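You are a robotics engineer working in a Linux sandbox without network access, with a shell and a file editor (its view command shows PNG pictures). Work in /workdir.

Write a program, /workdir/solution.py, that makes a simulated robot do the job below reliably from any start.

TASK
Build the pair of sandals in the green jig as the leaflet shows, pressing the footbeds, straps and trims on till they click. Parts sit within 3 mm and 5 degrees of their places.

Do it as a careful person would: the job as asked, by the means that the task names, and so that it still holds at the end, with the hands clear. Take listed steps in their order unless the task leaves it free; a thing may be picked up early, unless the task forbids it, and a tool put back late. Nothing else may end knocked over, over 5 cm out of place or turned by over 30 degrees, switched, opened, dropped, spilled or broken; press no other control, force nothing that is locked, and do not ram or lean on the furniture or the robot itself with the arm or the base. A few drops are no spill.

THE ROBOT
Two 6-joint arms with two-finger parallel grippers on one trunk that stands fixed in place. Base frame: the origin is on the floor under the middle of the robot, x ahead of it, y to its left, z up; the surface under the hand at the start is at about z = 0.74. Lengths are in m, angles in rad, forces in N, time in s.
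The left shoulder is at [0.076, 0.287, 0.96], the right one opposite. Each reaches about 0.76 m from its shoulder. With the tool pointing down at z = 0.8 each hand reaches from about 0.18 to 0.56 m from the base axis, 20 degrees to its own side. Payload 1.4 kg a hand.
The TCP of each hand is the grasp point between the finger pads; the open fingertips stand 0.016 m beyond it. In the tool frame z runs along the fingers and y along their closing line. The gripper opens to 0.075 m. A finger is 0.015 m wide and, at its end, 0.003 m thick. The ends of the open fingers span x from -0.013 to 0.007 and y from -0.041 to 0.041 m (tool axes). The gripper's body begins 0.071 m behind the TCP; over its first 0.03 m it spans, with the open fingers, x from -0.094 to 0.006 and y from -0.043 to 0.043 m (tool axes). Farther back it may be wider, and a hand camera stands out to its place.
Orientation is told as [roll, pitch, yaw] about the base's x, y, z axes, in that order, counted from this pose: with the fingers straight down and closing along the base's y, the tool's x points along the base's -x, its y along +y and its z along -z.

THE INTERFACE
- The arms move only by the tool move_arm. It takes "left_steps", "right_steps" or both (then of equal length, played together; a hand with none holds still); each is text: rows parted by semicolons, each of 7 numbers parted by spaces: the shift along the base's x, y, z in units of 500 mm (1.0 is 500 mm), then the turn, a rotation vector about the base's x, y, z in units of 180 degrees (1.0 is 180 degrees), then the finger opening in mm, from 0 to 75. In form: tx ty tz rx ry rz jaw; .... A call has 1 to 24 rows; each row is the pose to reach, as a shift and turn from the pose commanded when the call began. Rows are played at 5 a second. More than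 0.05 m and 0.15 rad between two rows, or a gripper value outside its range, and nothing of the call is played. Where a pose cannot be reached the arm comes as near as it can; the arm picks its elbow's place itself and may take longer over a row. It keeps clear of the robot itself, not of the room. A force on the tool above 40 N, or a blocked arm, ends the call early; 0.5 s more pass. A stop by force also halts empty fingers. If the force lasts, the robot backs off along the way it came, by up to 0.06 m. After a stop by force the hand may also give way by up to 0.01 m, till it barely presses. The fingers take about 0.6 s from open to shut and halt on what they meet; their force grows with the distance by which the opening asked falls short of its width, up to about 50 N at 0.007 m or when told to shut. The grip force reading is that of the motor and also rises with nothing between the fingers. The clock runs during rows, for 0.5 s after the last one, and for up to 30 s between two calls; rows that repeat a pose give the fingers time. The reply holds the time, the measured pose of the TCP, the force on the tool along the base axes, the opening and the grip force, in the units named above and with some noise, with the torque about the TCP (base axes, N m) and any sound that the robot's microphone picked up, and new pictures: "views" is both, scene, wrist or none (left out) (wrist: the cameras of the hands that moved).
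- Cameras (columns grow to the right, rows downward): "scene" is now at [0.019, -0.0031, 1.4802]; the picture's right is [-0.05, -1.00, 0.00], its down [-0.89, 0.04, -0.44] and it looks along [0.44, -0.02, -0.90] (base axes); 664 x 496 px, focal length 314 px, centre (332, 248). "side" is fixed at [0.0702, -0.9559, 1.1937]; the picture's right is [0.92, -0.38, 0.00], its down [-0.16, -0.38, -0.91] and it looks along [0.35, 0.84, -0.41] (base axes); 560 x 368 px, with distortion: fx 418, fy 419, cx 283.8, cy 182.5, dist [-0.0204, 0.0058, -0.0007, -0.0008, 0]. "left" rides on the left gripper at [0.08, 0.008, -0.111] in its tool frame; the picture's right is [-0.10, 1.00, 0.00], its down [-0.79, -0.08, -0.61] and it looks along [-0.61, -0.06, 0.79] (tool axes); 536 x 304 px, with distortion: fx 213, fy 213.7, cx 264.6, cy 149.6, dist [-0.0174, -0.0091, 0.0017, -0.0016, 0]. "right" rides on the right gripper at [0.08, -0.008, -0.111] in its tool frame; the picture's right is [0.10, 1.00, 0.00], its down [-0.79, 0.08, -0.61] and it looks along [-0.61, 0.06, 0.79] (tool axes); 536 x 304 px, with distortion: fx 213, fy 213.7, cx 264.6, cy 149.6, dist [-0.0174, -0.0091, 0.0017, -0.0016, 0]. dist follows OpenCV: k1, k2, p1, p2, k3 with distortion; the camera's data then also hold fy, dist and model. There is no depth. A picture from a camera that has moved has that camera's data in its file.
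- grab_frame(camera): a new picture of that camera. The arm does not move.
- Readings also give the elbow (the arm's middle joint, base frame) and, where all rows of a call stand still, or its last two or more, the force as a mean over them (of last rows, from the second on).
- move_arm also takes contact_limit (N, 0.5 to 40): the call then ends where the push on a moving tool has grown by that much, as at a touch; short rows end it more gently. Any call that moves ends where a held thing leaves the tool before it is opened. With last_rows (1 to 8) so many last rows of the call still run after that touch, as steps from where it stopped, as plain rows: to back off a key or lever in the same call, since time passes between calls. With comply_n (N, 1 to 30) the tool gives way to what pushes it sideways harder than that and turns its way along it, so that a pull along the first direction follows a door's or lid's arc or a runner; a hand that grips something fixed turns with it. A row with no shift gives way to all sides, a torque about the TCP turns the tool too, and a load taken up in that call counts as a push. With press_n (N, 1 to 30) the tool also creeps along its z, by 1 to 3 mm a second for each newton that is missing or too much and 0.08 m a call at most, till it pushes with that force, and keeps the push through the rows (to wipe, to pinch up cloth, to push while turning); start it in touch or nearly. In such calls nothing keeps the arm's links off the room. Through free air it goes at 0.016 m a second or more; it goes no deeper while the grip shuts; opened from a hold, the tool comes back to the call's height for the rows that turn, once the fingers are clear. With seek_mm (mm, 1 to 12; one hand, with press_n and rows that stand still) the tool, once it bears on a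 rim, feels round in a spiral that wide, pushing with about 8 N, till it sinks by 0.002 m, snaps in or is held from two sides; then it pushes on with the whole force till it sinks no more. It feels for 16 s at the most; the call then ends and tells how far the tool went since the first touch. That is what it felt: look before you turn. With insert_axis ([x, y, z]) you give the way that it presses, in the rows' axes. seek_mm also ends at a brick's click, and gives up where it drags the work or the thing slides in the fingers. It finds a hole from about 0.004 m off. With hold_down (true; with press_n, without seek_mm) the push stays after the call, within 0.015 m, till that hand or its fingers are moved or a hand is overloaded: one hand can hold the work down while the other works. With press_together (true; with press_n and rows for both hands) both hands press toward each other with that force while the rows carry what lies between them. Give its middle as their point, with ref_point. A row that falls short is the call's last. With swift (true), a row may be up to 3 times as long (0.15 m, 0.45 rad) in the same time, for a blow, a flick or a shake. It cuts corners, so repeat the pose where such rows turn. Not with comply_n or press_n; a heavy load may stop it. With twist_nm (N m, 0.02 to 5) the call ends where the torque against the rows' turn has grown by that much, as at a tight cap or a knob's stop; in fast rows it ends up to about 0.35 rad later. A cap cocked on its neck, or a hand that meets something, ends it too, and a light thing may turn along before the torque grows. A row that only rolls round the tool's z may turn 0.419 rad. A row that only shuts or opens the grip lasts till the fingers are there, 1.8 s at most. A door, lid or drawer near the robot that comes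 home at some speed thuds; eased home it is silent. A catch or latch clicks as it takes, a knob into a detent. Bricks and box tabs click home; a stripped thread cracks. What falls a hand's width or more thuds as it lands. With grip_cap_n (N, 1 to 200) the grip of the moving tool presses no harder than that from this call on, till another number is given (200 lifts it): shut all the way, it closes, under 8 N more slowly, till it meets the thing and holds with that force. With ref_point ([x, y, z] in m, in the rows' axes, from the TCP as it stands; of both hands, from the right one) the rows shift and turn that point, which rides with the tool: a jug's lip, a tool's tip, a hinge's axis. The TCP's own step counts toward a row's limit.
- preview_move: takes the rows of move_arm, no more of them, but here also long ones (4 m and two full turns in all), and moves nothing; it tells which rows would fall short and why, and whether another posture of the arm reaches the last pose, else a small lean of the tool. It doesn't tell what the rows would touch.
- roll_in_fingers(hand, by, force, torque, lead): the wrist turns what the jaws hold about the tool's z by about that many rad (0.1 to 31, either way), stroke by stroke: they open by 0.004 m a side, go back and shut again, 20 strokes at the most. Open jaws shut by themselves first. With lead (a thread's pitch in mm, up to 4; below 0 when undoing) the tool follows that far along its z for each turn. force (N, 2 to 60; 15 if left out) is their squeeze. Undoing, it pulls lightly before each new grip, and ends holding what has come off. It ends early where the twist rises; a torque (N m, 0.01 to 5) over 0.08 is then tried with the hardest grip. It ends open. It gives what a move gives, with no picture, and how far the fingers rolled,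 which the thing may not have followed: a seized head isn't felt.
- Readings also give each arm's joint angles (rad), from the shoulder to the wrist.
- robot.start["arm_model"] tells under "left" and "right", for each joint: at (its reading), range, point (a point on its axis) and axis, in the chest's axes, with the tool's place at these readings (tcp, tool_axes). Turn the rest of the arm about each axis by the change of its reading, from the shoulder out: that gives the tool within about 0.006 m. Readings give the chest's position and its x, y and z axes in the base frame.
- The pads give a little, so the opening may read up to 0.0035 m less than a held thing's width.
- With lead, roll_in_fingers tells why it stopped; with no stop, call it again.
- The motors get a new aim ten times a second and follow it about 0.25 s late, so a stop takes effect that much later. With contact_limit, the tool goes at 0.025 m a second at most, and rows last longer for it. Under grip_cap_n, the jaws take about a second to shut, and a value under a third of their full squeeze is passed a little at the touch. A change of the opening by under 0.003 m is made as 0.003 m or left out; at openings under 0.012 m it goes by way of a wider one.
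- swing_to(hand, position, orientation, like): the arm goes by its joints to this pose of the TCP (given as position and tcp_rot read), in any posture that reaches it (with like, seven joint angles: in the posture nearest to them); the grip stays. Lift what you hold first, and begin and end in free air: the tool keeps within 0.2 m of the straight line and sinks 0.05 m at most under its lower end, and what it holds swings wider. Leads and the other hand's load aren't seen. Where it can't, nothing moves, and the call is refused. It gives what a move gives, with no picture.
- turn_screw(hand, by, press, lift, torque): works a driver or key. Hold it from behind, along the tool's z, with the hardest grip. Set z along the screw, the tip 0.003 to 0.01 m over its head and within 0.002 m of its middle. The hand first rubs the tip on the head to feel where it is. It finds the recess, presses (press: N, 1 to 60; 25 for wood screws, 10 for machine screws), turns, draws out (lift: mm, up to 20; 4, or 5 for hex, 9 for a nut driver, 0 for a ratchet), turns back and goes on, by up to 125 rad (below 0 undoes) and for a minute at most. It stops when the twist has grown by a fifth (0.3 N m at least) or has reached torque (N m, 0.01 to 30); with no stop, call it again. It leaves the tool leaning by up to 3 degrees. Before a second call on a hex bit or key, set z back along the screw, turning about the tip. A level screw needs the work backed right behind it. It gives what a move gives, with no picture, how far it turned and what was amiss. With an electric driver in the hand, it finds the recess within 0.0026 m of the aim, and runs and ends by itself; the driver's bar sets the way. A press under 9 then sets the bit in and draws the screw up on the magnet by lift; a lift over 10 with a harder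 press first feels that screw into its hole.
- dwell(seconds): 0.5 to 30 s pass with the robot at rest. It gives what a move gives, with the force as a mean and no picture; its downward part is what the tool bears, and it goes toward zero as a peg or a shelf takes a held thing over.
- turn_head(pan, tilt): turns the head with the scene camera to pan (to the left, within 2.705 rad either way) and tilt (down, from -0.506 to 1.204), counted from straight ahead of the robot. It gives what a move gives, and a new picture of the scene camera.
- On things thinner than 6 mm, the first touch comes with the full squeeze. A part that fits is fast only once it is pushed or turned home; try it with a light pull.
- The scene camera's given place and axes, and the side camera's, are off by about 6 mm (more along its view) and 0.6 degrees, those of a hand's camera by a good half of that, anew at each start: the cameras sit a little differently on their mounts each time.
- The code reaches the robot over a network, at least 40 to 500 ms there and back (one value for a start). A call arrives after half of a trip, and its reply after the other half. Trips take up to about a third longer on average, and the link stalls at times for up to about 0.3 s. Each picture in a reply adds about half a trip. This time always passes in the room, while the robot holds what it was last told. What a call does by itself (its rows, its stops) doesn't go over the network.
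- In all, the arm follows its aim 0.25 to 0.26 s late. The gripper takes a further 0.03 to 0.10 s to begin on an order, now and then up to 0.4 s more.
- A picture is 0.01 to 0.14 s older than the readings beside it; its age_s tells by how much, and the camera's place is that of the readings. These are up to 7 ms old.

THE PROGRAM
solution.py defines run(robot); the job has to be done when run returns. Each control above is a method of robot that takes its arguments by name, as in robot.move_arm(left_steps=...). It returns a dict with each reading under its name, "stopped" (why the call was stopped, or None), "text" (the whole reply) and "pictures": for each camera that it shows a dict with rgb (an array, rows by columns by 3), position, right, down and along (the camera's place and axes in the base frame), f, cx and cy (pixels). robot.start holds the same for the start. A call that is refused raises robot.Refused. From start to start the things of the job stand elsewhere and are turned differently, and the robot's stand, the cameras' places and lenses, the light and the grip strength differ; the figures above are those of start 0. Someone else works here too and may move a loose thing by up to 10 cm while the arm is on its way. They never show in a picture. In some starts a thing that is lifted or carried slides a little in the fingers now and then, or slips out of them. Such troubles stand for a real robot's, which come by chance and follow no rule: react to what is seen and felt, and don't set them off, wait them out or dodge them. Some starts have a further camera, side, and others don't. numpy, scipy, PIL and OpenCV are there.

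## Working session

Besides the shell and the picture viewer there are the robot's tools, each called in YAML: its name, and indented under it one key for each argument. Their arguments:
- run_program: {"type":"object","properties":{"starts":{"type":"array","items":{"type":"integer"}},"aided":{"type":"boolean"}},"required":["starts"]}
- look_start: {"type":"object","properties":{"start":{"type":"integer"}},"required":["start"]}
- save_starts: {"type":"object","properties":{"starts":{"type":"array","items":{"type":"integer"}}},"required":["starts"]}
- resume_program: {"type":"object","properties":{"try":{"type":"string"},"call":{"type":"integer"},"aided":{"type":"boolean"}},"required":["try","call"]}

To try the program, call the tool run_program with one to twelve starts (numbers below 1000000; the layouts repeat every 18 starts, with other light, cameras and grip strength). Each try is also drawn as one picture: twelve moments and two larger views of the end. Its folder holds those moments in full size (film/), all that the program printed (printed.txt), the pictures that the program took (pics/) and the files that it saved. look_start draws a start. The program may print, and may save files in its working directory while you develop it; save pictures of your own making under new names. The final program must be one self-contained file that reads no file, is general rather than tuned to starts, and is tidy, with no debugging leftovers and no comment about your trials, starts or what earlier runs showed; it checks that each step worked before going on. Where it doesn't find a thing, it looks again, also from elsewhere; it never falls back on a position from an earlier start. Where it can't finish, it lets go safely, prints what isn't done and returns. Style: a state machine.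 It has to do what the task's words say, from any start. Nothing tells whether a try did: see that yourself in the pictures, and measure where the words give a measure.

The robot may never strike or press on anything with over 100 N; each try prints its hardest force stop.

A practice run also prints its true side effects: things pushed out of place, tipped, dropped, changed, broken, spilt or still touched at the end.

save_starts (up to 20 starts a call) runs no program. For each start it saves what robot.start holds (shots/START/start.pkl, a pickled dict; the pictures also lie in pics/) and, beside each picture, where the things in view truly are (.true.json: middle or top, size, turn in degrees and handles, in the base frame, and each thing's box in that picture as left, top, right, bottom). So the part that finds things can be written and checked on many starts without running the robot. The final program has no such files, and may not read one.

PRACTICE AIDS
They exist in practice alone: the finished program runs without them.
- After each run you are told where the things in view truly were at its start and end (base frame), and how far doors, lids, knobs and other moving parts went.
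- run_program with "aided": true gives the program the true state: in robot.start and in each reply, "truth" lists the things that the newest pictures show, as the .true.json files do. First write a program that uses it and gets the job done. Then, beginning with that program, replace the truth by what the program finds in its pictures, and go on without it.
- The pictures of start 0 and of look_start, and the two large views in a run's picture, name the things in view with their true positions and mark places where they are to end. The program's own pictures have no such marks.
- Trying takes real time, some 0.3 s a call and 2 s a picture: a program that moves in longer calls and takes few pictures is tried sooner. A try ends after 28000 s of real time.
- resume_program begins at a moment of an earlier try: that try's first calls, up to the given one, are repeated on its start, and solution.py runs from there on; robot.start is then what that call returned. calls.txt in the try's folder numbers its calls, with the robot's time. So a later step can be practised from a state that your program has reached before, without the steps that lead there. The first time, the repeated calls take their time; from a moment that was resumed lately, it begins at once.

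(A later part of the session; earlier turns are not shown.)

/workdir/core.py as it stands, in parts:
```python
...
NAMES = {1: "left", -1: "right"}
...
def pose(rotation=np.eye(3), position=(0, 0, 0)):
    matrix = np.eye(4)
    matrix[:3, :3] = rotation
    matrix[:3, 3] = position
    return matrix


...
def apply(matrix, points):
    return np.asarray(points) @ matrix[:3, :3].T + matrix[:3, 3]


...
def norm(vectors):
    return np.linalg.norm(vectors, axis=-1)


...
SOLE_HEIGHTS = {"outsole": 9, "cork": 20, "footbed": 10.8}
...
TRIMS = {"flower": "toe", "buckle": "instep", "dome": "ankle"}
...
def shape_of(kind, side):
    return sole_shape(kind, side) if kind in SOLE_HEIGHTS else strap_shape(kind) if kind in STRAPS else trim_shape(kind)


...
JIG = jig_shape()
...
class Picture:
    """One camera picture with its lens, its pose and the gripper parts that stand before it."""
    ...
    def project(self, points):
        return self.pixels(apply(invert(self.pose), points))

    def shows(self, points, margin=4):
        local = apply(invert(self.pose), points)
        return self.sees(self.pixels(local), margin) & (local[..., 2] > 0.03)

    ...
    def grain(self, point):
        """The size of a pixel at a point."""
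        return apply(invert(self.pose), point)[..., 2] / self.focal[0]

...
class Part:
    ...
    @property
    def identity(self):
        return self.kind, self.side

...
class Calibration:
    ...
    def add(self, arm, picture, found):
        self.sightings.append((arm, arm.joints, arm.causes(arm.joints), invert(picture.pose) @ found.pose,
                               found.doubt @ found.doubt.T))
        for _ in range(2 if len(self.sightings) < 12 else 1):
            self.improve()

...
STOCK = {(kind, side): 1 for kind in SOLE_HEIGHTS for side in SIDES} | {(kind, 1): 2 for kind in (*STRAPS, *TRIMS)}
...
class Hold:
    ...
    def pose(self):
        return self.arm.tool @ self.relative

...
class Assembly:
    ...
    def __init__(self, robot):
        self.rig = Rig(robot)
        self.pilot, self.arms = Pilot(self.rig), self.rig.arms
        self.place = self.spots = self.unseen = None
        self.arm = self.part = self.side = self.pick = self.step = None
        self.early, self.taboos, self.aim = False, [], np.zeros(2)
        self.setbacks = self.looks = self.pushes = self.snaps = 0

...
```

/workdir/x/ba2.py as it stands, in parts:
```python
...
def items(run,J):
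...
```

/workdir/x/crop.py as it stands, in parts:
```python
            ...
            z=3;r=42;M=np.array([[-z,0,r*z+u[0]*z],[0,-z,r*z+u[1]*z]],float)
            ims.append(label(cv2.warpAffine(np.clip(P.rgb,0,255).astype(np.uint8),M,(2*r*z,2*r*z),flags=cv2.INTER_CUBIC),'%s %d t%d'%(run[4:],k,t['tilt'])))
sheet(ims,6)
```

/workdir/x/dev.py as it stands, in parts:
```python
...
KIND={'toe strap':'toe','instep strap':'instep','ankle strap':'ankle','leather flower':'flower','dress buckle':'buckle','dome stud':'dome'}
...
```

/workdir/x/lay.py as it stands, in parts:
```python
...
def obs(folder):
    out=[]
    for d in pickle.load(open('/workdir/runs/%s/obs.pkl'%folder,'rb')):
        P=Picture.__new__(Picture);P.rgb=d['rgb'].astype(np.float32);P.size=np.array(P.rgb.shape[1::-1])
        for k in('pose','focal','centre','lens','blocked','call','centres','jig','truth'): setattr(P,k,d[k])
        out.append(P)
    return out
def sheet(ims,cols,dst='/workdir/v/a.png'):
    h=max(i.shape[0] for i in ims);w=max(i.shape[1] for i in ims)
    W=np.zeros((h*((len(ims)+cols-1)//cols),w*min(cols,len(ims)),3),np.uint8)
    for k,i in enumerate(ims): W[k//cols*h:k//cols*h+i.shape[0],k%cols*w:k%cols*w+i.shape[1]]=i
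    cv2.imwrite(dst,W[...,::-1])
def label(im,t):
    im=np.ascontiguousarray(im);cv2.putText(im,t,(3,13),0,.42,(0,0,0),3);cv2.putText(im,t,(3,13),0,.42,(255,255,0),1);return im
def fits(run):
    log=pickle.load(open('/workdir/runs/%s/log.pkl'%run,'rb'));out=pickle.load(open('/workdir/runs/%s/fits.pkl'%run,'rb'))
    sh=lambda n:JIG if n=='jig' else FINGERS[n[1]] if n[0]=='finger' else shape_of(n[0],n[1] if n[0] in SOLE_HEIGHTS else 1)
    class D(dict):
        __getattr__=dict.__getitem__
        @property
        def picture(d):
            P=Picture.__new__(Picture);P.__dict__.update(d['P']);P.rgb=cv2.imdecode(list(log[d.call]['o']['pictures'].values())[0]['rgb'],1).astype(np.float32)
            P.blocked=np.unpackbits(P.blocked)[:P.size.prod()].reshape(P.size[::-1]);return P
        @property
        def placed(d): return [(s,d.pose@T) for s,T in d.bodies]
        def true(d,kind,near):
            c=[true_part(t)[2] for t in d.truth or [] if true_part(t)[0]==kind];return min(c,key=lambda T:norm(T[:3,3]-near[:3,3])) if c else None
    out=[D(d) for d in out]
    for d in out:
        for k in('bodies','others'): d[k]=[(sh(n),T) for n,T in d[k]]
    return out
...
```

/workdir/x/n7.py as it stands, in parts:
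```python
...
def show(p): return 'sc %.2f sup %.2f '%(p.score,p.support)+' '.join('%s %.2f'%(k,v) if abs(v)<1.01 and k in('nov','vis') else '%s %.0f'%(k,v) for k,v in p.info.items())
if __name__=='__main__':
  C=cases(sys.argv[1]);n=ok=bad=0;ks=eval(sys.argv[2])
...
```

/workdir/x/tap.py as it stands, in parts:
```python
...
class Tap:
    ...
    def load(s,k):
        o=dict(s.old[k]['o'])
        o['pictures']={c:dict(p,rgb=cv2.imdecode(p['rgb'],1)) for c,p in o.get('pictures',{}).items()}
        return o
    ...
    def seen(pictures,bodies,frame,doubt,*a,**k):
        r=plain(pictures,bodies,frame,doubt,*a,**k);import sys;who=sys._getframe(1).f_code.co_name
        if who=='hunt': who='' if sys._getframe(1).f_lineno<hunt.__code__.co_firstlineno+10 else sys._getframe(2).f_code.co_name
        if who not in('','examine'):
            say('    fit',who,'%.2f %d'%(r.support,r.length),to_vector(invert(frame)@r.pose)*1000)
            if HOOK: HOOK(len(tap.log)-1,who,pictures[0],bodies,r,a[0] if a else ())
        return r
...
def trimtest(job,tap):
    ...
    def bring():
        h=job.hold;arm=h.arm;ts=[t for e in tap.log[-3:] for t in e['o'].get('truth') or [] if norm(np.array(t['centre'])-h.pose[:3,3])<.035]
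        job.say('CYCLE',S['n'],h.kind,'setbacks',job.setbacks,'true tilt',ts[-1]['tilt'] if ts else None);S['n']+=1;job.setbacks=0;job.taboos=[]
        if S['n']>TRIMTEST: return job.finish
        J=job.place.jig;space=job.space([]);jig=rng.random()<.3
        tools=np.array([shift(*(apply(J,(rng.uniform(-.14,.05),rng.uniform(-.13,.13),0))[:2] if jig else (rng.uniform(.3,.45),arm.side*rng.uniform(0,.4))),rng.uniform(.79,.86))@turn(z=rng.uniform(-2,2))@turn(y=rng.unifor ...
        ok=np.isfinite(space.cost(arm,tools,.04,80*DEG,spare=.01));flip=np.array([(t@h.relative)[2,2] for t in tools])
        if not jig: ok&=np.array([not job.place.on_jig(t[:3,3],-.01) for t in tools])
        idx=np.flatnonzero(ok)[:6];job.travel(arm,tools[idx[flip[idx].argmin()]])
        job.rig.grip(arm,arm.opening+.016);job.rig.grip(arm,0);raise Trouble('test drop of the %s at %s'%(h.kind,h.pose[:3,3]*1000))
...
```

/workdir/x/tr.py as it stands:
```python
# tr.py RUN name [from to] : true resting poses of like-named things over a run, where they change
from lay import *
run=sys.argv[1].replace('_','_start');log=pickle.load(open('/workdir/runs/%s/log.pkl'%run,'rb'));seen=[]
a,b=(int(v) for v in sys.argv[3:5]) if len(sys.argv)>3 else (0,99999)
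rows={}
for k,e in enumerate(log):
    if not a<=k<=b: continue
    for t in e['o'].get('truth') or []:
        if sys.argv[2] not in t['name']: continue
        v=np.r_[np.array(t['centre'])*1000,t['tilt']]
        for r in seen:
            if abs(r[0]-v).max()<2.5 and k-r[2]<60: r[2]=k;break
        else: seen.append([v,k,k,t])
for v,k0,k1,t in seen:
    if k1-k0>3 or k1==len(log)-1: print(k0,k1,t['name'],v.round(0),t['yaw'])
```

run_program:
  starts: [150,151,152,153,154,155]
  aided: true

```text
start 150: the program ran to its end; ended at 1100 s after 305 calls; force stops 0; side effects: none; picture: runs/036_start150/film.png
truly, at the start (base frame, m): left outsole middle [0.475, 0.157, 0.757], turned -106.0 degrees; left cork platform middle [0.468, -0.35, 0.75], turned -90.0 degrees; right outsole middle [0.485, -0.244, 0.757], turned -92.0 degrees; right cork platform middle [0.48, 0.292, 0.75], turned -91.0 degrees; left footbed middle [0.441, 0.403, 0.745], turned -93.0 degrees; toe strap middle [0.565, 0.523, 0.752], turned -92.0 degrees; leather flower middle [0.306, 0.164, 0.745], turned 78.0 degrees; instep strap middle [0.254, 0.422, 0.753], turned -73.0 degrees; dress buckle middle [0.253, 0.078, 0.744], turned -61.0 degrees; ankle strap middle [0.292, 0.289, 0.751], turned 69.0 degrees; dome stud middle [0.251, 0.15, 0.746], turned 52.0 degrees; right footbed middle [0.496, -0.466, 0.745], turned -98.0 degrees; toe strap middle [0.31, -0.257, 0.752], turned -177.0 degrees; leather flower middle [0.283, 0.026, 0.745], turned -88.0 degrees; instep strap middle [0.286, -0.396, 0.753], turned -122.0 degrees; dress buckle middle [0.277, -0.169, 0.744], turned 128.0 degrees
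truly, at the end (base frame, m): left outsole middle [0.475, 0.158, 0.757], turned -106.0 degrees; left cork platform middle [0.468, -0.35, 0.75], turned -90.0 degrees; right outsole middle [0.485, -0.244, 0.757], turned -92.0 degrees; right cork platform middle [0.48, 0.292, 0.75], turned -91.0 degrees; left footbed middle [0.441, 0.403, 0.745], turned -93.0 degrees; toe strap middle [0.565, 0.523, 0.752], turned -92.0 degrees; leather flower middle [0.494, -0.469, 0.764], turned -76.0 degrees; instep strap middle [0.254, 0.422, 0.753], turned -73.0 degrees; dress buckle middle [0.253, 0.078, 0.744], turned -61.0 degrees; ankle strap middle [0.292, 0.289, 0.751], turned 69.0 degrees; dome stud middle [0.251, 0.15, 0.746], turned 52.0 degrees; right footbed middle [0.496, -0.466, 0.745], turned -98.0 degrees; toe strap middle [0.31, -0.257, 0.752], turned -177.0 degrees; leather flower middle [0.513, 0.128, 0.762], turned 66.0 degrees; instep strap middle [0.286, -0.396, 0.753], turned -122.0 degrees; dress buckle middle [0.277, -0.169, 0.744], turned 128.0 degrees
Setback: test drop of the flower at [471.5  35.9 816.9]
Setback: the flower is not held as it should be
Setback: there is no way to go on with the flower
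Setback: there is no way to go on with the flower
Setback: there is no way to go on with the flower
Setback: there is no way to go on with the flower
Setback: test drop of the flower at [480.9  10.3 812.5]
Setback: the flower is not held as it should be
Setback: no outsole is found within reach
Setback: no outsole is found within reach
Setback: no outsole is found within reach
Setback: no outsole is found within reach
Not built in: left outsole, right outsole, left cork, right cork, left footbed, right footbed, left toe, right toe, left instep, right instep, left ankle, right ankle, left flower, right flower, left buckle, right buckle, left dome, right dome

start 151: the program ran to its end; ended at 2538 s after 810 calls; force stops 0; side effects: none; picture: runs/036_start151/film.png
truly, at the start (base frame, m): left outsole middle [0.565, 0.1, 0.757], turned -95.0 degrees; left cork platform middle [0.526, -0.41, 0.75], turned -88.0 degrees; right outsole middle [0.584, -0.279, 0.757], turned -96.0 degrees; right cork platform middle [0.545, 0.216, 0.75], turned -91.0 degrees; left footbed middle [0.598, 0.367, 0.745], turned -88.0 degrees; toe strap middle [0.43, 0.421, 0.752], turned 94.0 degrees; leather flower middle [0.386, 0.065, 0.745], turned 106.0 degrees; instep strap middle [0.292, 0.25, 0.753], turned 100.0 degrees; dress buckle middle [0.312, 0.026, 0.744], turned -58.0 degrees; ankle strap middle [0.39, 0.334, 0.751], turned 78.0 degrees; dome stud middle [0.353, 0.21, 0.746], turned 8.0 degrees; right footbed middle [0.518, -0.515, 0.745], turned -90.0 degrees; toe strap middle [0.348, -0.537, 0.752], turned -15.0 degrees; leather flower middle [0.386, -0.328, 0.745], turned -154.0 degrees; instep strap middle [0.343, -0.626, 0.753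], turned 166.0 degrees; dress buckle middle [0.318, -0.166, 0.744], turned 176.0 degrees
truly, at the end (base frame, m): 
Setback: test drop of the flower at [ 399.  -288.7  811.7]
Setback: the flower is not held as it should be
Setback: test drop of the flower at [376.2 -58.5 775.9]
Setback: the flower is not held as it should be
Setback: test drop of the flower at [ 329.  -167.9  824. ]
Setback: the flower is not held as it should be
Setback: the right hand has missed the flower
Setback: there is no way to go on with the flower
Setback: test drop of the buckle at [387.6 -89.  820.3]
Setback: the buckle is not held as it should be
Setback: test drop of the buckle at [ 375.1 -106.1  786.7]
Setback: the buckle is not held as it should be
Setback: test drop of the buckle at [522.5   3.5 816.8]
Setback: the buckle is not held as it should be
Setback: there is no way to go on with the buckle
Setback: test drop of the dome at [ 362.1 -275.8  824.1]
Setback: the dome is not held as it should be
Setback: the dome is not where it was seen
Setback: the dome is not where it was seen
Setback: there is no way to go on with the dome
Setback: the dome is not where it was seen
Setback: the right hand has missed the dome
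Setback: the dome is not where it was seen
Setback: the dome is not where it was seen
Not built in: left outsole, right outsole, left cork, right cork, left footbed, right footbed, left toe, right toe, left instep, right instep, left ankle, right ankle, left flower, right flower, left buckle, right buckle, left dome, right dome

start 152: the program ran to its end; ended at 1032 s after 282 calls; force stops 0; side effects: hr tray was pushed out of place; picture: runs/036_start152/film.png
truly, at the start (base frame, m): left outsole middle [0.462, 0.218, 0.757], turned -86.0 degrees; left cork platform middle [0.487, -0.336, 0.75], turned -109.0 degrees; right outsole middle [0.468, -0.185, 0.757], turned -90.0 degrees; right cork platform middle [0.468, 0.342, 0.75], turned -96.0 degrees; left footbed middle [0.549, 0.525, 0.745], turned -112.0 degrees; toe strap middle [0.288, 0.362, 0.752], turned -76.0 degrees; leather flower middle [0.279, 0.457, 0.745], turned 106.0 degrees; instep strap middle [0.302, 0.196, 0.769], turned -88.0 degrees; dress buckle middle [0.236, 0.276, 0.744], turned -55.0 degrees; ankle strap middle [0.35, 0.546, 0.751], turned -132.0 degrees; dome stud middle [0.28, 0.14, 0.746], turned 86.0 degrees; right footbed middle [0.446, -0.501, 0.745], turned -89.0 degrees; toe strap middle [0.296, -0.258, 0.752], turned -103.0 degrees; leather flower middle [0.317, -0.339, 0.745], turned 47.0 degrees; instep strap middle [0.276, -0.479, 0.753], turned 2.0 degrees; dress buckle middle [0.26, 0.069, 0.744], turned 165.0 degrees
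truly, at the end (base frame, m): left outsole middle [0.462, 0.218, 0.757], turned -86.0 degrees; left cork platform middle [0.487, -0.336, 0.75], turned -109.0 degrees; right outsole middle [0.468, -0.185, 0.757], turned -90.0 degrees; right cork platform middle [0.468, 0.342, 0.75], turned -96.0 degrees; left footbed middle [0.549, 0.525, 0.745], turned -112.0 degrees; toe strap middle [0.288, 0.362, 0.752], turned -76.0 degrees; leather flower middle [0.279, 0.457, 0.745], turned 106.0 degrees; instep strap middle [0.302, 0.196, 0.769], turned -88.0 degrees; dress buckle middle [0.236, 0.276, 0.744], turned -55.0 degrees; ankle strap middle [0.323, 0.519, 0.751], turned -130.0 degrees; dome stud middle [0.282, 0.495, 0.746], turned 19.0 degrees; right footbed middle [0.446, -0.501, 0.745], turned -89.0 degrees; toe strap middle [0.296, -0.258, 0.752], turned -103.0 degrees; leather flower middle [0.317, -0.339, 0.745], turned 47.0 degrees; instep strap middle [0.276, -0.479, 0.753], turned 2.0 degrees; dress buckle middle [0.26, 0.069, 0.744], turned 165.0 degrees
Setback: test drop of the dome at [358.1 178.1 807.1]
Setback: the dome is not held as it should be
Setback: there is no way to go on with the dome
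Setback: there is no way to go on with the dome
Setback: test drop of the dome at [402.5 322.6 806.3]
Setback: the dome is not held as it should be
Setback: there is no way to go on with the dome
Setback: there is no way to go on with the dome
Setback: the right arm was stopped: it does not reach there
Setback: there is no way to go on with the dome
Setback: the dome is not where it was seen
Setback: the left arm fell short of its aim
Setback: the left arm fell short of its aim
Setback: the left arm fell short of its aim
Setback: the left arm fell short of its aim
Not built in: left outsole, right outsole, left cork, right cork, left footbed, right footbed, left toe, right toe, left instep, right instep, left ankle, right ankle, left flower, right flower, left buckle, right buckle, left dome, right dome

start 153: the program ran to its end; ended at 882 s after 242 calls; force stops 0; side effects: none; picture: runs/036_start153/film.png
truly, at the start (base frame, m): left outsole middle [0.4, 0.106, 0.757], turned -81.0 degrees; left cork platform middle [0.418, -0.4, 0.75], turned -90.0 degrees; right outsole middle [0.426, -0.261, 0.757], turned -83.0 degrees; right cork platform middle [0.495, 0.241, 0.75], turned -89.0 degrees; left footbed middle [0.453, 0.375, 0.745], turned -100.0 degrees; toe strap middle [0.246, 0.401, 0.752], turned 106.0 degrees; leather flower middle [0.331, 0.246, 0.745], turned 142.0 degrees; instep strap middle [0.229, 0.154, 0.753], turned -83.0 degrees; dress buckle middle [0.223, -0.119, 0.744], turned -66.0 degrees; ankle strap middle [0.195, 0.251, 0.751], turned -82.0 degrees; dome stud middle [0.203, -0.191, 0.746], turned -89.0 degrees; right footbed middle [0.461, -0.516, 0.745], turned -91.0 degrees; toe strap middle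 [0.259, -0.346, 0.752], turned 89.0 degrees; leather flower middle [0.195, -0.267, 0.745], turned 147.0 degrees; instep strap middle [0.216, -0.439, 0.753], turned 177.0 degrees; dress buckle middle [0.265, -0.269, 0.744], turned 28.0 degrees
truly, at the end (base frame, m): left outsole middle [0.4, 0.106, 0.757], turned -81.0 degrees; left cork platform middle [0.418, -0.4, 0.75], turned -90.0 degrees; right outsole middle [0.426, -0.261, 0.757], turned -83.0 degrees; right cork platform middle [0.495, 0.241, 0.75], turned -89.0 degrees; left footbed middle [0.453, 0.375, 0.745], turned -100.0 degrees; toe strap middle [0.246, 0.401, 0.752], turned 106.0 degrees; leather flower middle [0.329, 0.241, 0.745], turned 138.0 degrees; instep strap middle [0.229, 0.154, 0.753], turned -83.0 degrees; dress buckle middle [0.336, 0.46, 0.757], turned -168.0 degrees; ankle strap middle [0.195, 0.251, 0.751], turned -82.0 degrees; dome stud middle [0.203, -0.191, 0.746], turned -89.0 degrees; right footbed middle [0.461, -0.516, 0.745], turned -91.0 degrees; toe strap middle [0.259, -0.346, 0.752], turned 89.0 degrees; leather flower middle [0.195, -0.267, 0.745], turned 147.0 degrees; instep strap middle [0.216, -0.439, 0.753], turned 177.0 degrees; dress buckle middle [0.265, -0.269, 0.744], turned 28.0 degrees
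Setback: test drop of the buckle at [304.9 252.8 799.3]
Setback: the buckle is not held as it should be
Setback: test drop of the buckle at [355.3  99.  776.5]
Setback: the buckle is not held as it should be
Setback: there is no way to go on with the buckle
Setback: the left hand has missed the buckle
Setback: the left hand has missed the buckle
Setback: the left hand has missed the buckle
Setback: the buckle is not where it was seen
Setback: the buckle is not where it was seen
Setback: the buckle is not where it was seen
Setback: the buckle is not where it was seen
Setback: the buckle is not where it was seen
Setback: the buckle is not where it was seen
Not built in: left outsole, right outsole, left cork, right cork, left footbed, right footbed, left toe, right toe, left instep, right instep, left ankle, right ankle, left flower, right flower, left buckle, right buckle, left dome, right dome

start 154: the program ran to its end; ended at 1579 s after 635 calls; force stops 0; side effects: none; picture: runs/036_start154/film.png
truly, at the start (base frame, m): left outsole middle [0.424, 0.28, 0.757], turned -86.0 degrees; left cork platform middle [0.418, -0.25, 0.75], turned -90.0 degrees; right outsole middle [0.408, -0.095, 0.757], turned -95.0 degrees; right cork platform middle [0.418, 0.39, 0.75], turned -90.0 degrees; left footbed middle [0.448, 0.624, 0.745], turned -12.0 degrees; toe strap middle [0.246, 0.401, 0.752], turned -13.0 degrees; leather flower middle [0.245, -0.005, 0.745], turned -147.0 degrees; instep strap middle [0.199, 0.297, 0.753], turned 92.0 degrees; dress buckle middle [0.251, 0.21, 0.744], turned 159.0 degrees; ankle strap middle [0.243, 0.54, 0.751], turned 92.0 degrees; dome stud middle [0.196, 0.144, 0.746], turned -44.0 degrees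; right footbed middle [0.478, -0.364, 0.745], turned -92.0 degrees; toe strap middle [0.252, -0.231, 0.752], turned -113.0 degrees; leather flower middle [0.275, -0.331, 0.745], turned 117.0 degrees; instep strap middle [0.285, -0.434, 0.753], turned 141.0 degrees; dress buckle middle [0.183, -0.249, 0.744], turned -138.0 degrees
truly, at the end (base frame, m): left outsole middle [0.425, 0.273, 0.757], turned -82.0 degrees; left cork platform middle [0.418, -0.249, 0.75], turned -90.0 degrees; right outsole middle [0.408, -0.095, 0.757], turned -95.0 degrees; right cork platform middle [0.423, 0.387, 0.75], turned -90.0 degrees; left footbed middle [0.448, 0.624, 0.745], turned -12.0 degrees; toe strap middle [0.246, 0.401, 0.752], turned -13.0 degrees; leather flower middle [0.36, 0.298, 0.753], turned 9.0 degrees; instep strap middle [0.199, 0.297, 0.753], turned 92.0 degrees; dress buckle middle [0.382, 0.481, 0.744], turned 116.0 degrees; ankle strap middle [0.243, 0.54, 0.751], turned 92.0 degrees; dome stud middle [0.471, 0.064, 0.754], turned 155.0 degrees; right footbed middle [0.478, -0.364, 0.745], turned -92.0 degrees; toe strap middle [0.252, -0.231, 0.752], turned -113.0 degrees; leather flower middle [0.511, 0.491, 0.745], turned 68.0 degrees; instep strap middle [0.285, -0.434, 0.753], turned 141.0 degrees; dress buckle middle [0.183, -0.249, 0.744], turned -138.0 degrees
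Setback: test drop of the flower at [343.  359.5 833. ]
Setback: the flower is not held as it should be
Setback: test drop of the flower at [379.6 336.3 780. ]
Setback: the flower is not held as it should be
Setback: there is no way to go on with the flower
Setback: there is no way to go on with the flower
Setback: test drop of the flower at [ 376.2 -299.3  810.8]
Setback: the flower is not held as it should be
Setback: there is no way to go on with the flower
Setback: the flower is not where it was seen
Setback: test drop of the buckle at [441.9 294.4 814.2]
Setback: the buckle is not held as it should be
Setback: test drop of the buckle at [360.8 139.6 801. ]
Setback: the buckle is not held as it should be
Setback: there is no way to go on with the buckle
Setback: there is no way to go on with the buckle
Setback: there is no way to go on with the buckle
Setback: there is no way to go on with the buckle
Setback: test drop of the buckle at [359.9 231.7 788.4]
Setback: the buckle is not held as it should be
Setback: the left hand has missed the dome
Setback: the right hand has missed the dome
Setback: there is no way to go on with the dome
Setback: there is no way to go on with the dome
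Setback: the dome is not where it was seen
Setback: the dome is not where it was seen
Setback: there is no way to go on with the dome
Setback: there is no way to go on with the dome
Not built in: left outsole, right outsole, left cork, right cork, left footbed, right footbed, left toe, right toe, left instep, right instep, left ankle, right ankle, left flower, right flower, left buckle, right buckle, left dome, right dome

start 155: the program ran to its end; ended at 2351 s after 694 calls; force stops 0; side effects: sp instep trim left on the floor; picture: runs/036_start155/film.png
truly, at the start (base frame, m): left outsole middle [0.568, 0.175, 0.757], turned -90.0 degrees; left cork platform middle [0.55, -0.335, 0.75], turned -93.0 degrees; right outsole middle [0.551, -0.216, 0.757], turned -89.0 degrees; right cork platform middle [0.607, 0.286, 0.75], turned 93.0 degrees; left footbed middle [0.627, 0.485, 0.745], turned -155.0 degrees; toe strap middle [0.36, 0.439, 0.752], turned 168.0 degrees; leather flower middle [0.401, 0.08, 0.745], turned -70.0 degrees; instep strap middle [0.347, 0.219, 0.753], turned -87.0 degrees; dress buckle middle [0.41, 0.184, 0.744], turned -143.0 degrees; ankle strap middle [0.461, 0.419, 0.751], turned -57.0 degrees; dome stud middle [0.341, -0.144, 0.746], turned 134.0 degrees; right footbed middle [0.614, -0.498, 0.745], turned -94.0 degrees; toe strap middle [0.393, -0.24, 0.752], turned -87.0 degrees; leather flower middle [0.35, -0.046, 0.745], turned 105.0 degrees; instep strap middle [0.371, -0.365, 0.753], turned 18.0 degrees; dress buckle middle [0.343, 0.007, 0.744], turned 8.0 degrees
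truly, at the end (base frame, m): left outsole middle [0.568, 0.175, 0.757], turned -90.0 degrees; left cork platform middle [0.55, -0.335, 0.75], turned -93.0 degrees; right outsole middle [0.551, -0.216, 0.757], turned -89.0 degrees; right cork platform middle [0.607, 0.286, 0.75], turned 93.0 degrees; left footbed middle [0.627, 0.485, 0.745], turned -155.0 degrees; toe strap middle [0.36, 0.439, 0.752], turned 168.0 degrees; leather flower middle [0.419, 0.163, 0.745], turned -176.0 degrees; instep strap middle [0.148, 0.119, 0.073], turned 160.0 degrees; dress buckle middle [0.337, -0.106, 0.004], turned -115.0 degrees; ankle strap middle [0.461, 0.419, 0.751], turned -57.0 degrees; dome stud middle [0.387, 0.368, 0.746], turned -161.0 degrees; right footbed middle [0.614, -0.498, 0.745], turned -94.0 degrees; toe strap middle [0.393, -0.24, 0.752], turned -87.0 degrees; leather flower middle [0.35, -0.046, 0.745], turned 105.0 degrees; instep strap middle [0.371, -0.365, 0.753], turned 18.0 degrees; dress buckle middle [0.354, -0.177, 0.744], turned 136.0 degrees
Setback: test drop of the dome at [405.1 266.6 780. ]
Setback: the dome is not held as it should be
Setback: there is no way to go on with the dome
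Setback: there is no way to go on with the dome
Setback: test drop of the dome at [401.8  82.4 781.5]
Setback: the dome is not held as it should be
Setback: the dome is not where it was seen
Setback: there is no way to go on with the dome
Setback: test drop of the dome at [377.6 282.7 811.1]
Setback: the dome is not held as it should be
Setback: there is no way to go on with the dome
Setback: test drop of the flower at [343.1 302.4 799.7]
Setback: the flower is not held as it should be
Setback: test drop of the flower at [369.5 270.4 790.5]
Setback: the flower is not held as it should be
Setback: test drop of the flower at [358.4 270.9 835.5]
Setback: the flower is not held as it should be
Setback: test drop of the buckle at [365.4 242.1 800.4]
Setback: the buckle is not held as it should be
Setback: test drop of the buckle at [415.   26.9 823. ]
Setback: the buckle is not held as it should be
Setback: test drop of the buckle at [ 382.6 -181.9  840.3]
Setback: the buckle is not held as it should be
Not built in: left outsole, right outsole, left cork, right cork, left footbed, right footbed, left toe, right toe, left instep, right instep, left ankle, right ankle, left flower, right flower, left buckle, right buckle, left dome, right dome
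```

```bash
cd /workdir; for s in 150 151 152 153 154 155; do echo == $s; grep "CYCLE" runs/036_start$s/trace.txt | cut -c12-80 | tr '\n' ';' | sed 's/CYCLE//g;s/setbacks/sb/g;s/true tilt/t/g'; echo; done; cat > x/fd.py <<'EOF'
from lay import *
import types
NAME={v:k for k,v in KIND.items()}
def finds(run):
    folder='/workdir/runs/'+run.replace('_','_start');log=pickle.load(open(folder+'/log.pkl','rb'));out=pickle.load(open(folder+'/finds.pkl','rb'))
    for d in out:
        k=d['call']
        while not log[k]['o'].get('pictures'): k-=1
        o=log[k]['o'];P=Picture.__new__(Picture);P.__dict__.update(d['P']);P.rgb=cv2.imdecode(list(o['pictures'].values())[0]['rgb'],1).astype(np.float32)
        P.blocked=np.unpackbits(P.blocked)[:P.size.prod()].reshape(P.size[::-1]);d['picture']=P;d['head']='scene' in o['pictures'];d['run']=run
        d['known']=[(JIG if n=='jig' else shape_of(n[0],n[1] if n[0] in SOLE_HEIGHTS else 1),T) for n,T in d['known']]
        d['bench']=types.SimpleNamespace(free=np.unpackbits(d['free'])[:360*720].reshape(360,720)>0)
        J=d['jig'];tj=np.round((J[:2,3]-(0,.02))/.05)*.05+(0,.02);d['offset']=np.r_[J[:2,3]-tj,0]
        kind=d['identity'][0];name=NAME.get(kind) or NAMES[d['identity'][1]]+' '+kind.replace('cork','cork platform')
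        ts=[dict(t,at=np.array(t['centre'])+d['offset']) for t in o['truth'] if t['name']==name];sh=shape_of(*d['identity'])
        d['true']=[t for t in ts if not any(s is sh and norm(apply(T,s.middle)-t['at'])<.02 for s,T in d['known'])]
    return out
def verdict(d,pose):
    if pose is None: return 'none',None
    S=shape_of(*d['identity']).points;m=apply(pose,(S.min(0)+S.max(0))/2);tilt=np.degrees(np.arccos(np.clip(pose[2,2],-1,1)))
    if not d['true']: return 'notruth','%s t%.0f'%(m*1000,tilt)
    t=min(d['true'],key=lambda t:norm(t['at']-m));e=norm(t['at']-m)*1000
    return 'ghost' if e>20 else 'wrong' if abs(tilt-t['tilt'])>35 else 'ok','%s e%.0f t%.0f/%d'%(m*1000,e,tilt,t['tilt'])
if __name__=='__main__':
    import collections
    for run in sys.argv[1:]:
        C=collections.Counter()
        for d in finds(run):
            v,x=verdict(d,d['result']);C[d['identity'][0],v]+=1
            if v in('ghost','wrong'): print(run,d['call'],d['identity'][0],'H' if d['head'] else '',v,x)
        print(run,dict(C))
EOF
cd x; python3 fd.py 036_150 036_151 036_152 036_153 036_154 036_155 | cut -c1-260
```

```text
== 150
 0 flower sb 0 t 0; 1 flower sb 6 t 0;
== 151
 0 flower sb 0 t 0; 1 flower sb 2 t 0; 2 flower sb 3 t 0; 3 flower sb 5 t 0; 3 buckle sb 0 t 0; 4 buckle sb 3 t 0; 5 buckle sb 3 t 0; 6 buckle sb 3 t 0; 6 dome sb 0 t None;
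== 152
 0 dome sb 0 t 0; 1 dome sb 5 t None;
== 153
 0 buckle sb 0 t 0; 1 buckle sb 2 t 0;
== 154
 0 flower sb 0 t 4; 1 flower sb 2 t 0; 2 flower sb 4 t 0; 3 flower sb 5 t 0; 3 buckle sb 1 t 0; 4 buckle sb 3 t 1; 5 buckle sb 7 t 0; 6 buckle sb 2 t 0;
== 155
 0 dome sb 0 t 1; 1 dome sb 5 t 0; 2 dome sb 4 t 0; 3 dome sb 3 t 0; 3 flower sb 0 t 0; 4 flower sb 2 t 0; 5 flower sb 2 t 178; 6 flower sb 2 t 0; 6 buckle sb 0 t 0; 7 buckle sb 2 t 0; 8 buckle sb 2 t 0; 9 buckle sb 2 t 0;
036_150 90 flower  wrong [ 498.8 -307.8  764.5] e1 t1/180
036_150 109 flower  ghost [ 518.1 -293.1  751.3] e29 t175/180
036_150 {('flower', 'none'): 68, ('flower', 'ok'): 4, ('flower', 'wrong'): 1, ('flower', 'ghost'): 1}
036_151 62 flower  ghost [ 384.2 -330.   750.5] e82 t2/80
036_151 64 flower  ghost [ 381.7 -332.5  748. ] e85 t3/80
036_151 82 flower  ghost [377.3 -53.2 758.6] e205 t1/80
036_151 84 flower  ghost [378.7 -54.4 756.4] e204 t1/80
036_151 159 flower  wrong [347.5 -53.8 744.6] e2 t2/180
036_151 164 flower  ghost [343.9 -45.  750.3] e225 t1/90
036_151 167 flower  ghost [346.6 -56.  747. ] e214 t179/90
036_151 167 flower  ghost [346.6 -55.  744.6] e215 t3/90
036_151 169 flower  ghost [337.4 -57.8 748.2] e215 t5/90
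036_151 171 flower  ghost [346.4 -54.8 746.6] e215 t178/90
036_151 175 flower  ghost [347.2 -52.5 744.6] e217 t2/90
036_151 175 flower  ghost [347.  -52.7 744.6] e217 t2/90
036_151 259 buckle  wrong [ 366.8 -117.1  758.5] e7 t175/0
036_151 293 buckle  wrong [ 302.2 -267.2  744.5] e1 t179/0
036_151 359 buckle  wrong [ 303.6 -329.4  744.8] e2 t178/0
036_151 381 buckle  wrong [573.2  51.1 749.6] e4 t5/178
036_151 390 buckle  wrong [577.5  54.  749.5] e7 t3/178
036_151 400 buckle  wrong [575.8  50.9 748.4] e6 t2/178
036_151 446 buckle  ghost [312.7  27.5 747.9] e178 t5/90
036_151 453 buckle  ghost [315.   27.4 744.7] e178 t5/90
036_151 {('flower', 'ghost'): 11, ('flower', 'ok'): 10, ('flower', 'none'): 21, ('flower', 'wrong'): 1, ('buckle', 'ok'): 11, ('buckle', 'none'): 18, ('buckle', 'wrong'): 6, ('buckle', 'ghost'): 2, ('dome', 'notruth'): 48, ('dome', 'none'): 20}
036_152 65 dome  wrong [372.4 174.7 748.8] e3 t3/163
036_152 70 dome  wrong [372.1 167.8 747.3] e8 t11/163
036_152 72 dome  wrong [370.1 169.8 747.8] e6 t15/163
036_152 89 dome  wrong [502.6 319.7 766.4] e3 t3/87
036_152 113 dome  ghost [383.4 612.4 748. ] e152 t91/180
036_152 162 dome  ghost [408.5 321.8 766.3] e211 t2/180
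036_152 165 dome  ghost [408.4 322.3 766.4] e211 t4/180
036_152 168 dome  ghost [408.4 322.5 765.1] e211 t180/180
036_152 170 dome  ghost [409.4 285.3 746.6] e242 t5/180
036_152 188 dome  ghost [389.  304.2 748.1] e215 t95/180
036_152 190 dome  ghost [368.9 617.9 748.1] e148 t89/180
036_152 212 dome  ghost [305.8   4.1 745. ] e490 t178/180
036_152 214 dome  ghost [304.9   5.7 745. ] e489 t178/180
036_152 239 dome  ghost [ 436.  -277.   746.2] e785 t179/180
036_152 250 dome  ghost [382.9 541.9 745.6] e106 t175/180
036_152 258 dome H ghost [382.9 528.3 748. ] e101 t90/180
036_152 271 dome H ghost [458.9 660.5 745. ] e238 t179/180
036_152 {('dome', 'wrong'): 4, ('dome', 'ok'): 2, ('dome', 'ghost'): 13, ('dome', 'none'): 23}
036_153 120 buckle  wrong [305.1 315.8 745.9] e3 t174/0
036_153 122 buckle  wrong [304.3 316.1 744.9] e3 t177/0
036_153 124 buckle  wrong [304.7 316.3 744.8] e3 t178/0
036_153 142 buckle H wrong [319.1 463.4 744.3] e15 t1/90
036_153 161 buckle H wrong [319.6 466.7 744.9] e14 t177/90
036_153 179 buckle H wrong [322.9 473.5 744.5] e15 t3/90
036_153 199 buckle H wrong [325.6 472.2 744.7] e15 t178/90
036_153 207 buckle H wrong [325.2 472.7 744.7] e15 t178/90
036_153 215 buckle H wrong [325.6 472.5 744.7] e15 t178/90
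036_153 223 buckle H wrong [325.4 472.5 744.8] e15 t178/90
036_153 231 buckle H wrong [325.5 472.6 744.8] e15 t178/90
036_153 239 buckle H wrong [325.5 472.6 744.6] e15 t179/90
036_153 {('buckle', 'ok'): 3, ('buckle', 'wrong'): 12, ('buckle', 'none'): 33}
036_154 172 flower  ghost [ 365.3 -282.9  748.3] e657 t176/90
036_154 174 flower  ghost [ 365.3 -284.7  744.5] e659 t0/90
036_154 194 flower H ghost [ 388.3 -351.2  761.6] e726 t1/90
036_154 196 flower  ghost [ 391.7 -354.6  760.8] e729 t4/90
036_154 202 flower H ghost [ 388.3 -351.4  761.5] e726 t1/90
036_154 204 flower  ghost [ 389.8 -353.2  762. ] e728 t2/90
036_154 260 buckle H wrong [438.3 311.5 753.8] e6 t178/0
036_154 373 buckle  wrong [349.6 371.5 764.9] e5 t178/0
036_154 468 dome  wrong [230.1 194.2 748.3] e6 t87/0
036_154 490 dome  wrong [215.5 203.  748.3] e6 t87/0
036_154 492 dome  wrong [215.8 202.4 748.4] e6 t86/0
036_154 494 dome  wrong [216.  202.  748.3] e6 t86/0
036_154 521 dome  wrong [548.5 122.  746.4] e3 t4/163
036_154 539 dome  wrong [560.5 264.2 746.6] e3 t4/163
036_154 {('flower', 'ok'): 14, ('flower', 'notruth'): 2, ('flower', 'none'): 12, ('flower', 'ghost'): 6, ('buckle', 'none'): 8, ('buckle', 'wrong'): 2, ('buckle', 'ok'): 16, ('buckle', 'notruth'): 2, ('dome', 'wrong'): 6, ('dome', 'ok'): 4, ('dome', 'none'): 8
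036_155 92 dome  wrong [357.  191.  747.3] e10 t1/147
036_155 157 dome  wrong [368.7 136.2 748.3] e8 t87/0
036_155 172 dome  wrong [374.9 134.7 748.2] e10 t87/0
036_155 271 dome  wrong [417.3 116.3 748.1] e9 t94/0
036_155 273 dome  wrong [419.1 112.  748.1] e6 t89/0
036_155 275 dome  wrong [414.8 111.6 748. ] e4 t91/0
036_155 277 dome  wrong [418.1 112.4 748. ] e6 t89/0
036_155 279 dome  wrong [418.7 111.  748.4] e6 t85/0
036_155 357 dome  wrong [339.4 226.2 748.4] e7 t86/0
036_155 361 dome  wrong [339.1 227.7 748.5] e8 t85/0
036_155 363 dome  wrong [340.7 223.9 748.1] e7 t89/0
036_155 367 dome  wrong [341.7 230.5 748.1] e12 t94/0
036_155 459 flower  wrong [367.2 337.9 744.5] e10 t1/180
036_155 620 buckle  ghost [337.3  -3.5 744.6] e750 t4/180
036_155 633 buckle  ghost [338.4  -7.8 755.2] e760 t170/180
036_155 635 buckle  ghost [338.4  -0.2 744.4] e750 t2/180
036_155 {('dome', 'none'): 13, ('dome', 'ok'): 29, ('dome', 'wrong'): 12, ('flower', 'ok'): 17, ('flower', 'wrong'): 1, ('buckle', 'none'): 21, ('buckle', 'ghost'): 3, ('buckle', 'ok'): 1}
```

```bash
cd /workdir; grep -v "    fit" runs/036_start152/trace.txt | awk '$1>=236' | grep -v "None cpu\|recover" | cut -c1-150 | tail -22; cd x; python3 tr.py 036_155 instep | tail -5; cd ..; grep -v "    fit" runs/036_start155/trace.txt | awk '$1>=585 && $1<=660' | grep -v "None cpu\|recover" | cut -c1-150 | tail -32
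```

```text
 265  954s drag  cpu 0
 267  958s search missing dome cpu 6
 269  966s search missing dome cpu 5
 271  975s     rummage dome [458.9 660.5 745. ] tilt 179 sc 0.38 sup 0.52 {'col': 25.06, 'nov': 0.74, 'vis': 1.0, 'pen': -2.79, 'gap': 2.79, 'len': 36
 271  975s search missing  cpu 25
 271  975s search missing  cpu 0
 271  975s choose STRAY w 16 dome side 1 arm 1 at [458.9 660.5 745. ] tilt 43 rss 365 cpu 2
 272 1006s !! approach the left arm fell short of its aim
 272 1006s approach  cpu 0
 274 1009s search missing  cpu 0
 274 1009s choose STRAY w 16 dome side 1 arm 1 at [458.9 660.5 745. ] tilt 43 rss 367 cpu 2
 275 1013s !! approach the left arm fell short of its aim
 275 1013s approach  cpu 0
 277 1016s search missing  cpu 0
 277 1016s choose STRAY w 16 dome side 1 arm 1 at [458.9 660.5 745. ] tilt 44 rss 367 cpu 2
 278 1020s !! approach the left arm fell short of its aim
 278 1020s approach  cpu 0
 280 1024s search missing  cpu 0
 280 1024s choose STRAY w 16 dome side 1 arm 1 at [458.9 660.5 745. ] tilt 43 rss 367 cpu 2
 281 1028s !! approach the left arm fell short of its aim
 281 1028s approach  cpu 0
 282 1032s finish  cpu 0
0 76 instep strap [347. 219. 753.  90.] -87.0
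0 694 instep strap [ 371. -365.  753.   90.] 18.0
77 95 instep strap [347. 216. 753.  90.] -89.0
98 509 instep strap [152. 117.  73. 154.] 160.0
475 694 instep strap [149. 119.  73. 155.] 160.0
 609 2011s search missing instep buckle cpu 28
 612 2047s search missing instep buckle cpu 7
 614 2056s search missing instep buckle cpu 7
 616 2066s search missing instep buckle cpu 7
 618 2075s search missing instep buckle cpu 6
 620 2083s     rummage buckle [337.3  -3.3 744.8] tilt 4 sc 0.27 sup 0.65 {'col': -78.58, 'nov': 0.54, 'vis': 0.58, 'pen': 1.88, 'gap': -10.33, 'len':
 620 2083s search missing instep cpu 6
 622 2092s search missing instep cpu 6
 625 2104s search missing instep cpu 2
 627 2111s search missing instep cpu 2
 629 2116s search missing instep cpu 2
 629 2116s search missing instep cpu 0
 629 2116s choose STRAY w 33 buckle side -1 arm -1 at [337.3  -3.3 744.8] tilt 25 rss 410 cpu 0
 633 2128s     rummage buckle [338.5  -8.  754.5] tilt 170 sc 0.31 sup 0.53 {'col': -36.88, 'nov': 0.58, 'vis': 1.0, 'pen': -8.37, 'gap': -0.03, 'len'
 633 2128s approach  cpu 4
 633 2128s choose STRAY w 29 buckle side -1 arm -1 at [338.5  -8.  754.5] tilt 34 rss 410 cpu 1
 635 2135s     rummage buckle [338.3  -0.2 744.6] tilt 2 sc 0.28 sup 0.65 {'col': -62.62, 'nov': 0.54, 'vis': 0.64, 'pen': 0.85, 'gap': -9.25, 'len': 
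 635 2135s approach  cpu 3
 635 2135s choose w 33 buckle side -1 arm -1 at [339.4  -1.  744.2] tilt 29 rss 410 cpu 0
 637 2140s approach  cpu 1
 640 2143s     lower [ 0.7  0.6  1.   3.4 -5.1  0.4]
 644 2148s take_trim  cpu 0
 645 2150s lift  cpu 0
 646 2150s inspect fit w=32.6 cpu 0
 646 2150s CYCLE 8 buckle setbacks 2 true tilt 0
 651 2159s !! inspect the buckle is not held as it should be
 651 2159s inspect  cpu 0
 653 2162s search missing instep buckle dome cpu 7
 655 2172s     rummage buckle [ 370.2 -201.7  744.5] tilt 2 sc 0.46 sup 0.51 {'col': 39.7, 'nov': 0.9, 'vis': 1.0, 'pen': -2.13, 'gap': 2.13, 'len': 3
 655 2172s search missing instep buckle dome cpu 8
 657 2184s search missing instep buckle cpu 26
 659 2215s search missing instep buckle cpu 6
```

```bash
cd /workdir; grep -v "    fit" runs/036_start155/trace.txt | awk '$1>=70 && $1<=104' | cut -c1-150 | grep -v recover; cd x;  python3 - <<'EOF'
from lay import *
ims=[]
log=pickle.load(open('/workdir/runs/036_start155/log.pkl','rb'))
for k in range(70,100):
    for c,p in (log[k]['o'].get('pictures') or {}).items(): ims.append(label(cv2.resize(cv2.imdecode(p['rgb'],1)[::-1,::-1],(492,279)),'155 %d %s'%(k,c)))
ims=ims[-6:]
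log=pickle.load(open('/workdir/runs/036_start152/log.pkl','rb'))
for k in (190,250,271):
    for c,p in (log[k]['o'].get('pictures') or {}).items():
        im=cv2.imdecode(p['rgb'],1);ims.append(label(cv2.resize(im[150:320,40:340] if c=='scene' else im[::-1,::-1],(492,279)),'152 %d %s'%(k,c)))
sheet(ims,3)
EOF
```

```text
  72  194s take  cpu 0
  73  196s lift  cpu 0
  78  208s !! inspect there is no way to go on with the dome
  78  208s inspect  cpu 2
  80  212s     rummage dome None cpu 5
  80  212s search missing dome cpu 6
  82  222s     rummage dome None cpu 4
  82  222s search missing dome cpu 6
  84  230s     rummage dome None cpu 6
  84  230s search missing dome cpu 29
  86  265s     rummage dome None cpu 5
  86  265s search missing dome cpu 6
  88  275s     rummage dome None cpu 5
  88  275s search missing dome cpu 6
  90  284s     rummage dome None cpu 6
  90  284s search missing dome cpu 7
  92  294s     rummage dome [356.9 191.  747.2] tilt 1 sc 0.30 sup 0.50 {'col': -77.85, 'nov': 0.6, 'vis': 1.0, 'pen': -1.16, 'gap': -24.82, 'len': 10
  92  294s search missing  cpu 7
  92  294s search missing  cpu 0
  92  294s choose STRAY DRAG w 0 dome side 1 arm 1 at [356.9 191.  747.2] tilt 0 rss 353 cpu 4
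  94  307s     rummage dome None cpu 7
  94  307s approach  cpu 8
  97  324s drag  cpu 0
  99  328s     rummage dome None cpu 5
  99  328s search missing dome cpu 6
 101  337s     rummage dome [349.1 197.5 748. ] tilt 89 sc 0.42 sup 0.57 {'col': -81.0, 'nov': 0.74, 'vis': 1.0, 'pen': 2.82, 'gap': -2.82, 'len': 86.
 101  337s search missing instep cpu 7
 103  346s search missing instep cpu 27
```

View /workdir/v/a.png

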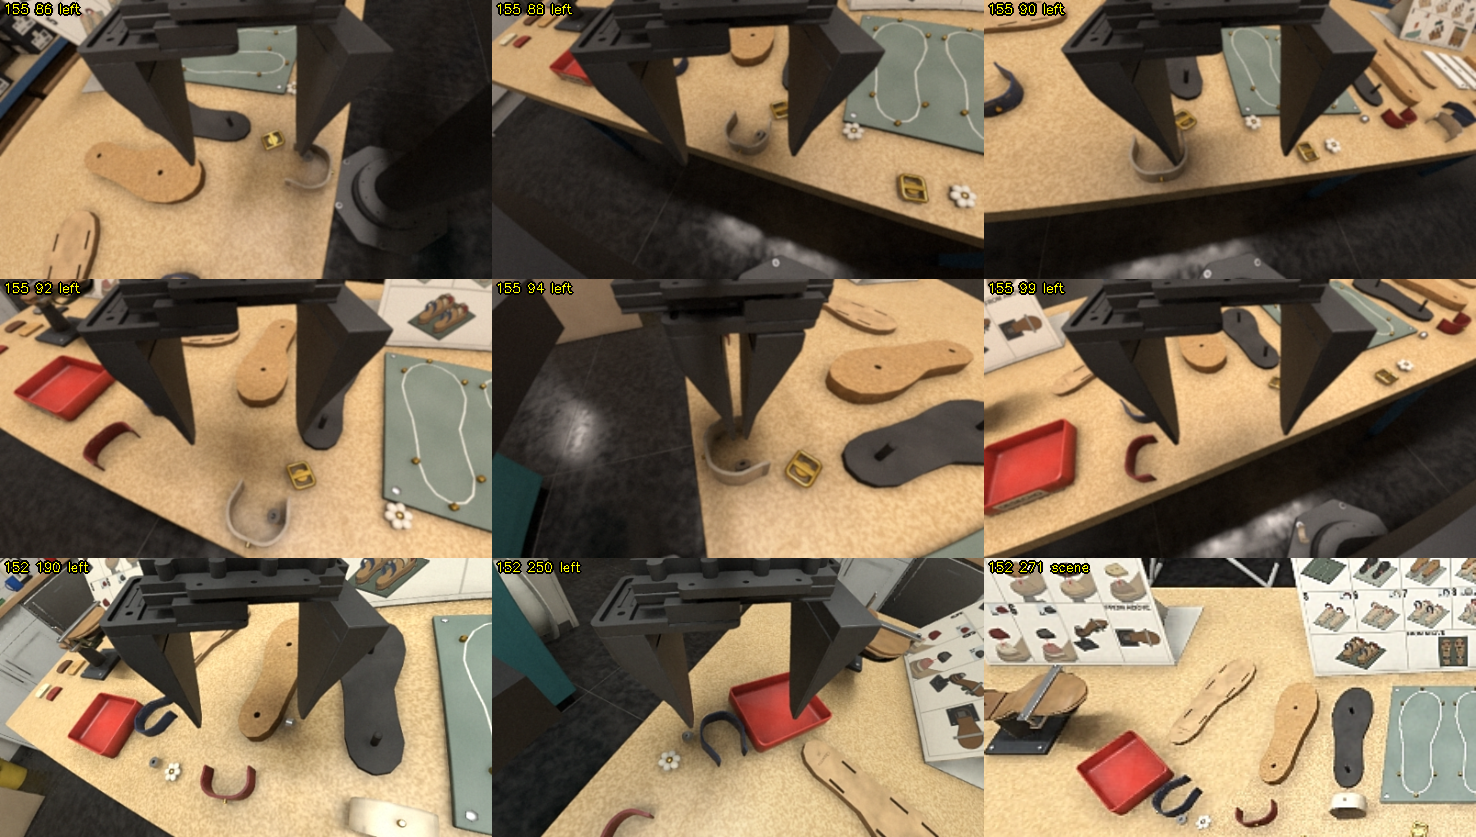

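```bash
cd /workdir/x; cat > fd2.py <<'EOF'
# dataset of hand pictures with a resting trim in close view -> v/trims.pkl
from fd import *
out=[]
for run in sys.argv[1:]:
    folder='/workdir/runs/'+run.replace('_','_start');log=pickle.load(open(folder+'/log.pkl','rb'));seen=set()
    for d in finds(run):
        if d['head'] or d['call'] in seen: continue
        seen.add(d['call']);P=d['picture'];P.rgb=P.rgb.astype(np.uint8);things=[]
        for k in range(d['call']-2,d['call']+1):
            for t in log[k]['o'].get('truth') or []:
                if KIND.get(t['name']) in TRIMS and not any(norm(np.subtract(t['centre'],u['centre']))<.004 for u in things): things.append(t)
        d['things']=[dict(t,kind=KIND[t['name']],at=np.array(t['centre'])+d['offset']) for t in things if t['centre'][2]>.73]
        d['known']=[('jig' if s is JIG else next(i for i in STOCK if shape_of(*i) is s),T) for s,T in d['known']];d['bench']=np.packbits(d['bench'].free);d.pop('P');out.append(d)
pickle.dump(out,open('/workdir/v/trims.pkl','wb'))
import collections
C=collections.Counter((t['kind'],int(round(t['tilt']/10)*10),int(round(t['centre'][2]*1000))) for d in out for t in d['things'] if d['picture'].shows(t['at']) and d['picture'].grain(t['at'])<.0013)
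print(len(out),sorted(C.items()))
ims=[];done=set()
for d in out:
    P=d['picture']
    for t in d['things']:
        key=(d['run'],tuple(t['centre']))
        if t['tilt']>15 and P.shows(t['at']) and P.grain(t['at'])<.00105 and key not in done:
            done.add(key);u=P.project(t['at']);z=3;r=27;M=np.array([[-z,0,r*z+u[0]*z],[0,-z,r*z+u[1]*z]],float)
            ims.append((t['kind'],t['tilt'],label(cv2.warpAffine(P.rgb,M,(2*r*z,2*r*z),flags=cv2.INTER_CUBIC),'%s %d t%d'%(d['run'][4:],d['call'],t['tilt']))))
ims.sort(key=lambda i:i[:2]);sheet([i[2] for i in ims],9)
EOF
python3 fd2.py 036_150 036_151 036_152 036_153 036_154 036_155
```

```text
426 [(('buckle', 0, 744), 168), (('buckle', 0, 752), 13), (('buckle', 0, 753), 5), (('buckle', 0, 764), 6), (('buckle', 20, 750), 5), (('buckle', 90, 754), 12), (('buckle', 90, 757), 42), (('buckle', 160, 749), 2), (('buckle', 180, 752), 2), (('buckle', 180, 753), 6), (('dome', 0, 746), 48), (('dome', 90, 748), 24), (('dome', 90, 768), 2), (('dome', 150, 747), 5), (('dome', 160, 746), 10), (('dome', 180, 746), 16), (('flower', 0, 745), 139), (('flower', 0, 753), 3), (('flower', 0, 756), 6), (('flower', 20, 750), 9), (('flower', 30, 751), 3), (('flower', 40, 751), 5), (('flower', 50, 753), 2), (('flower', 80, 753), 4), (('flower', 80, 764), 6), (('flower', 90, 753), 28), (('flower', 90, 762), 17), (('flower', 90, 773), 8), (('flower', 180, 745), 19), (('flower', 180, 753), 3), (('flower', 180, 765), 4)]
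```

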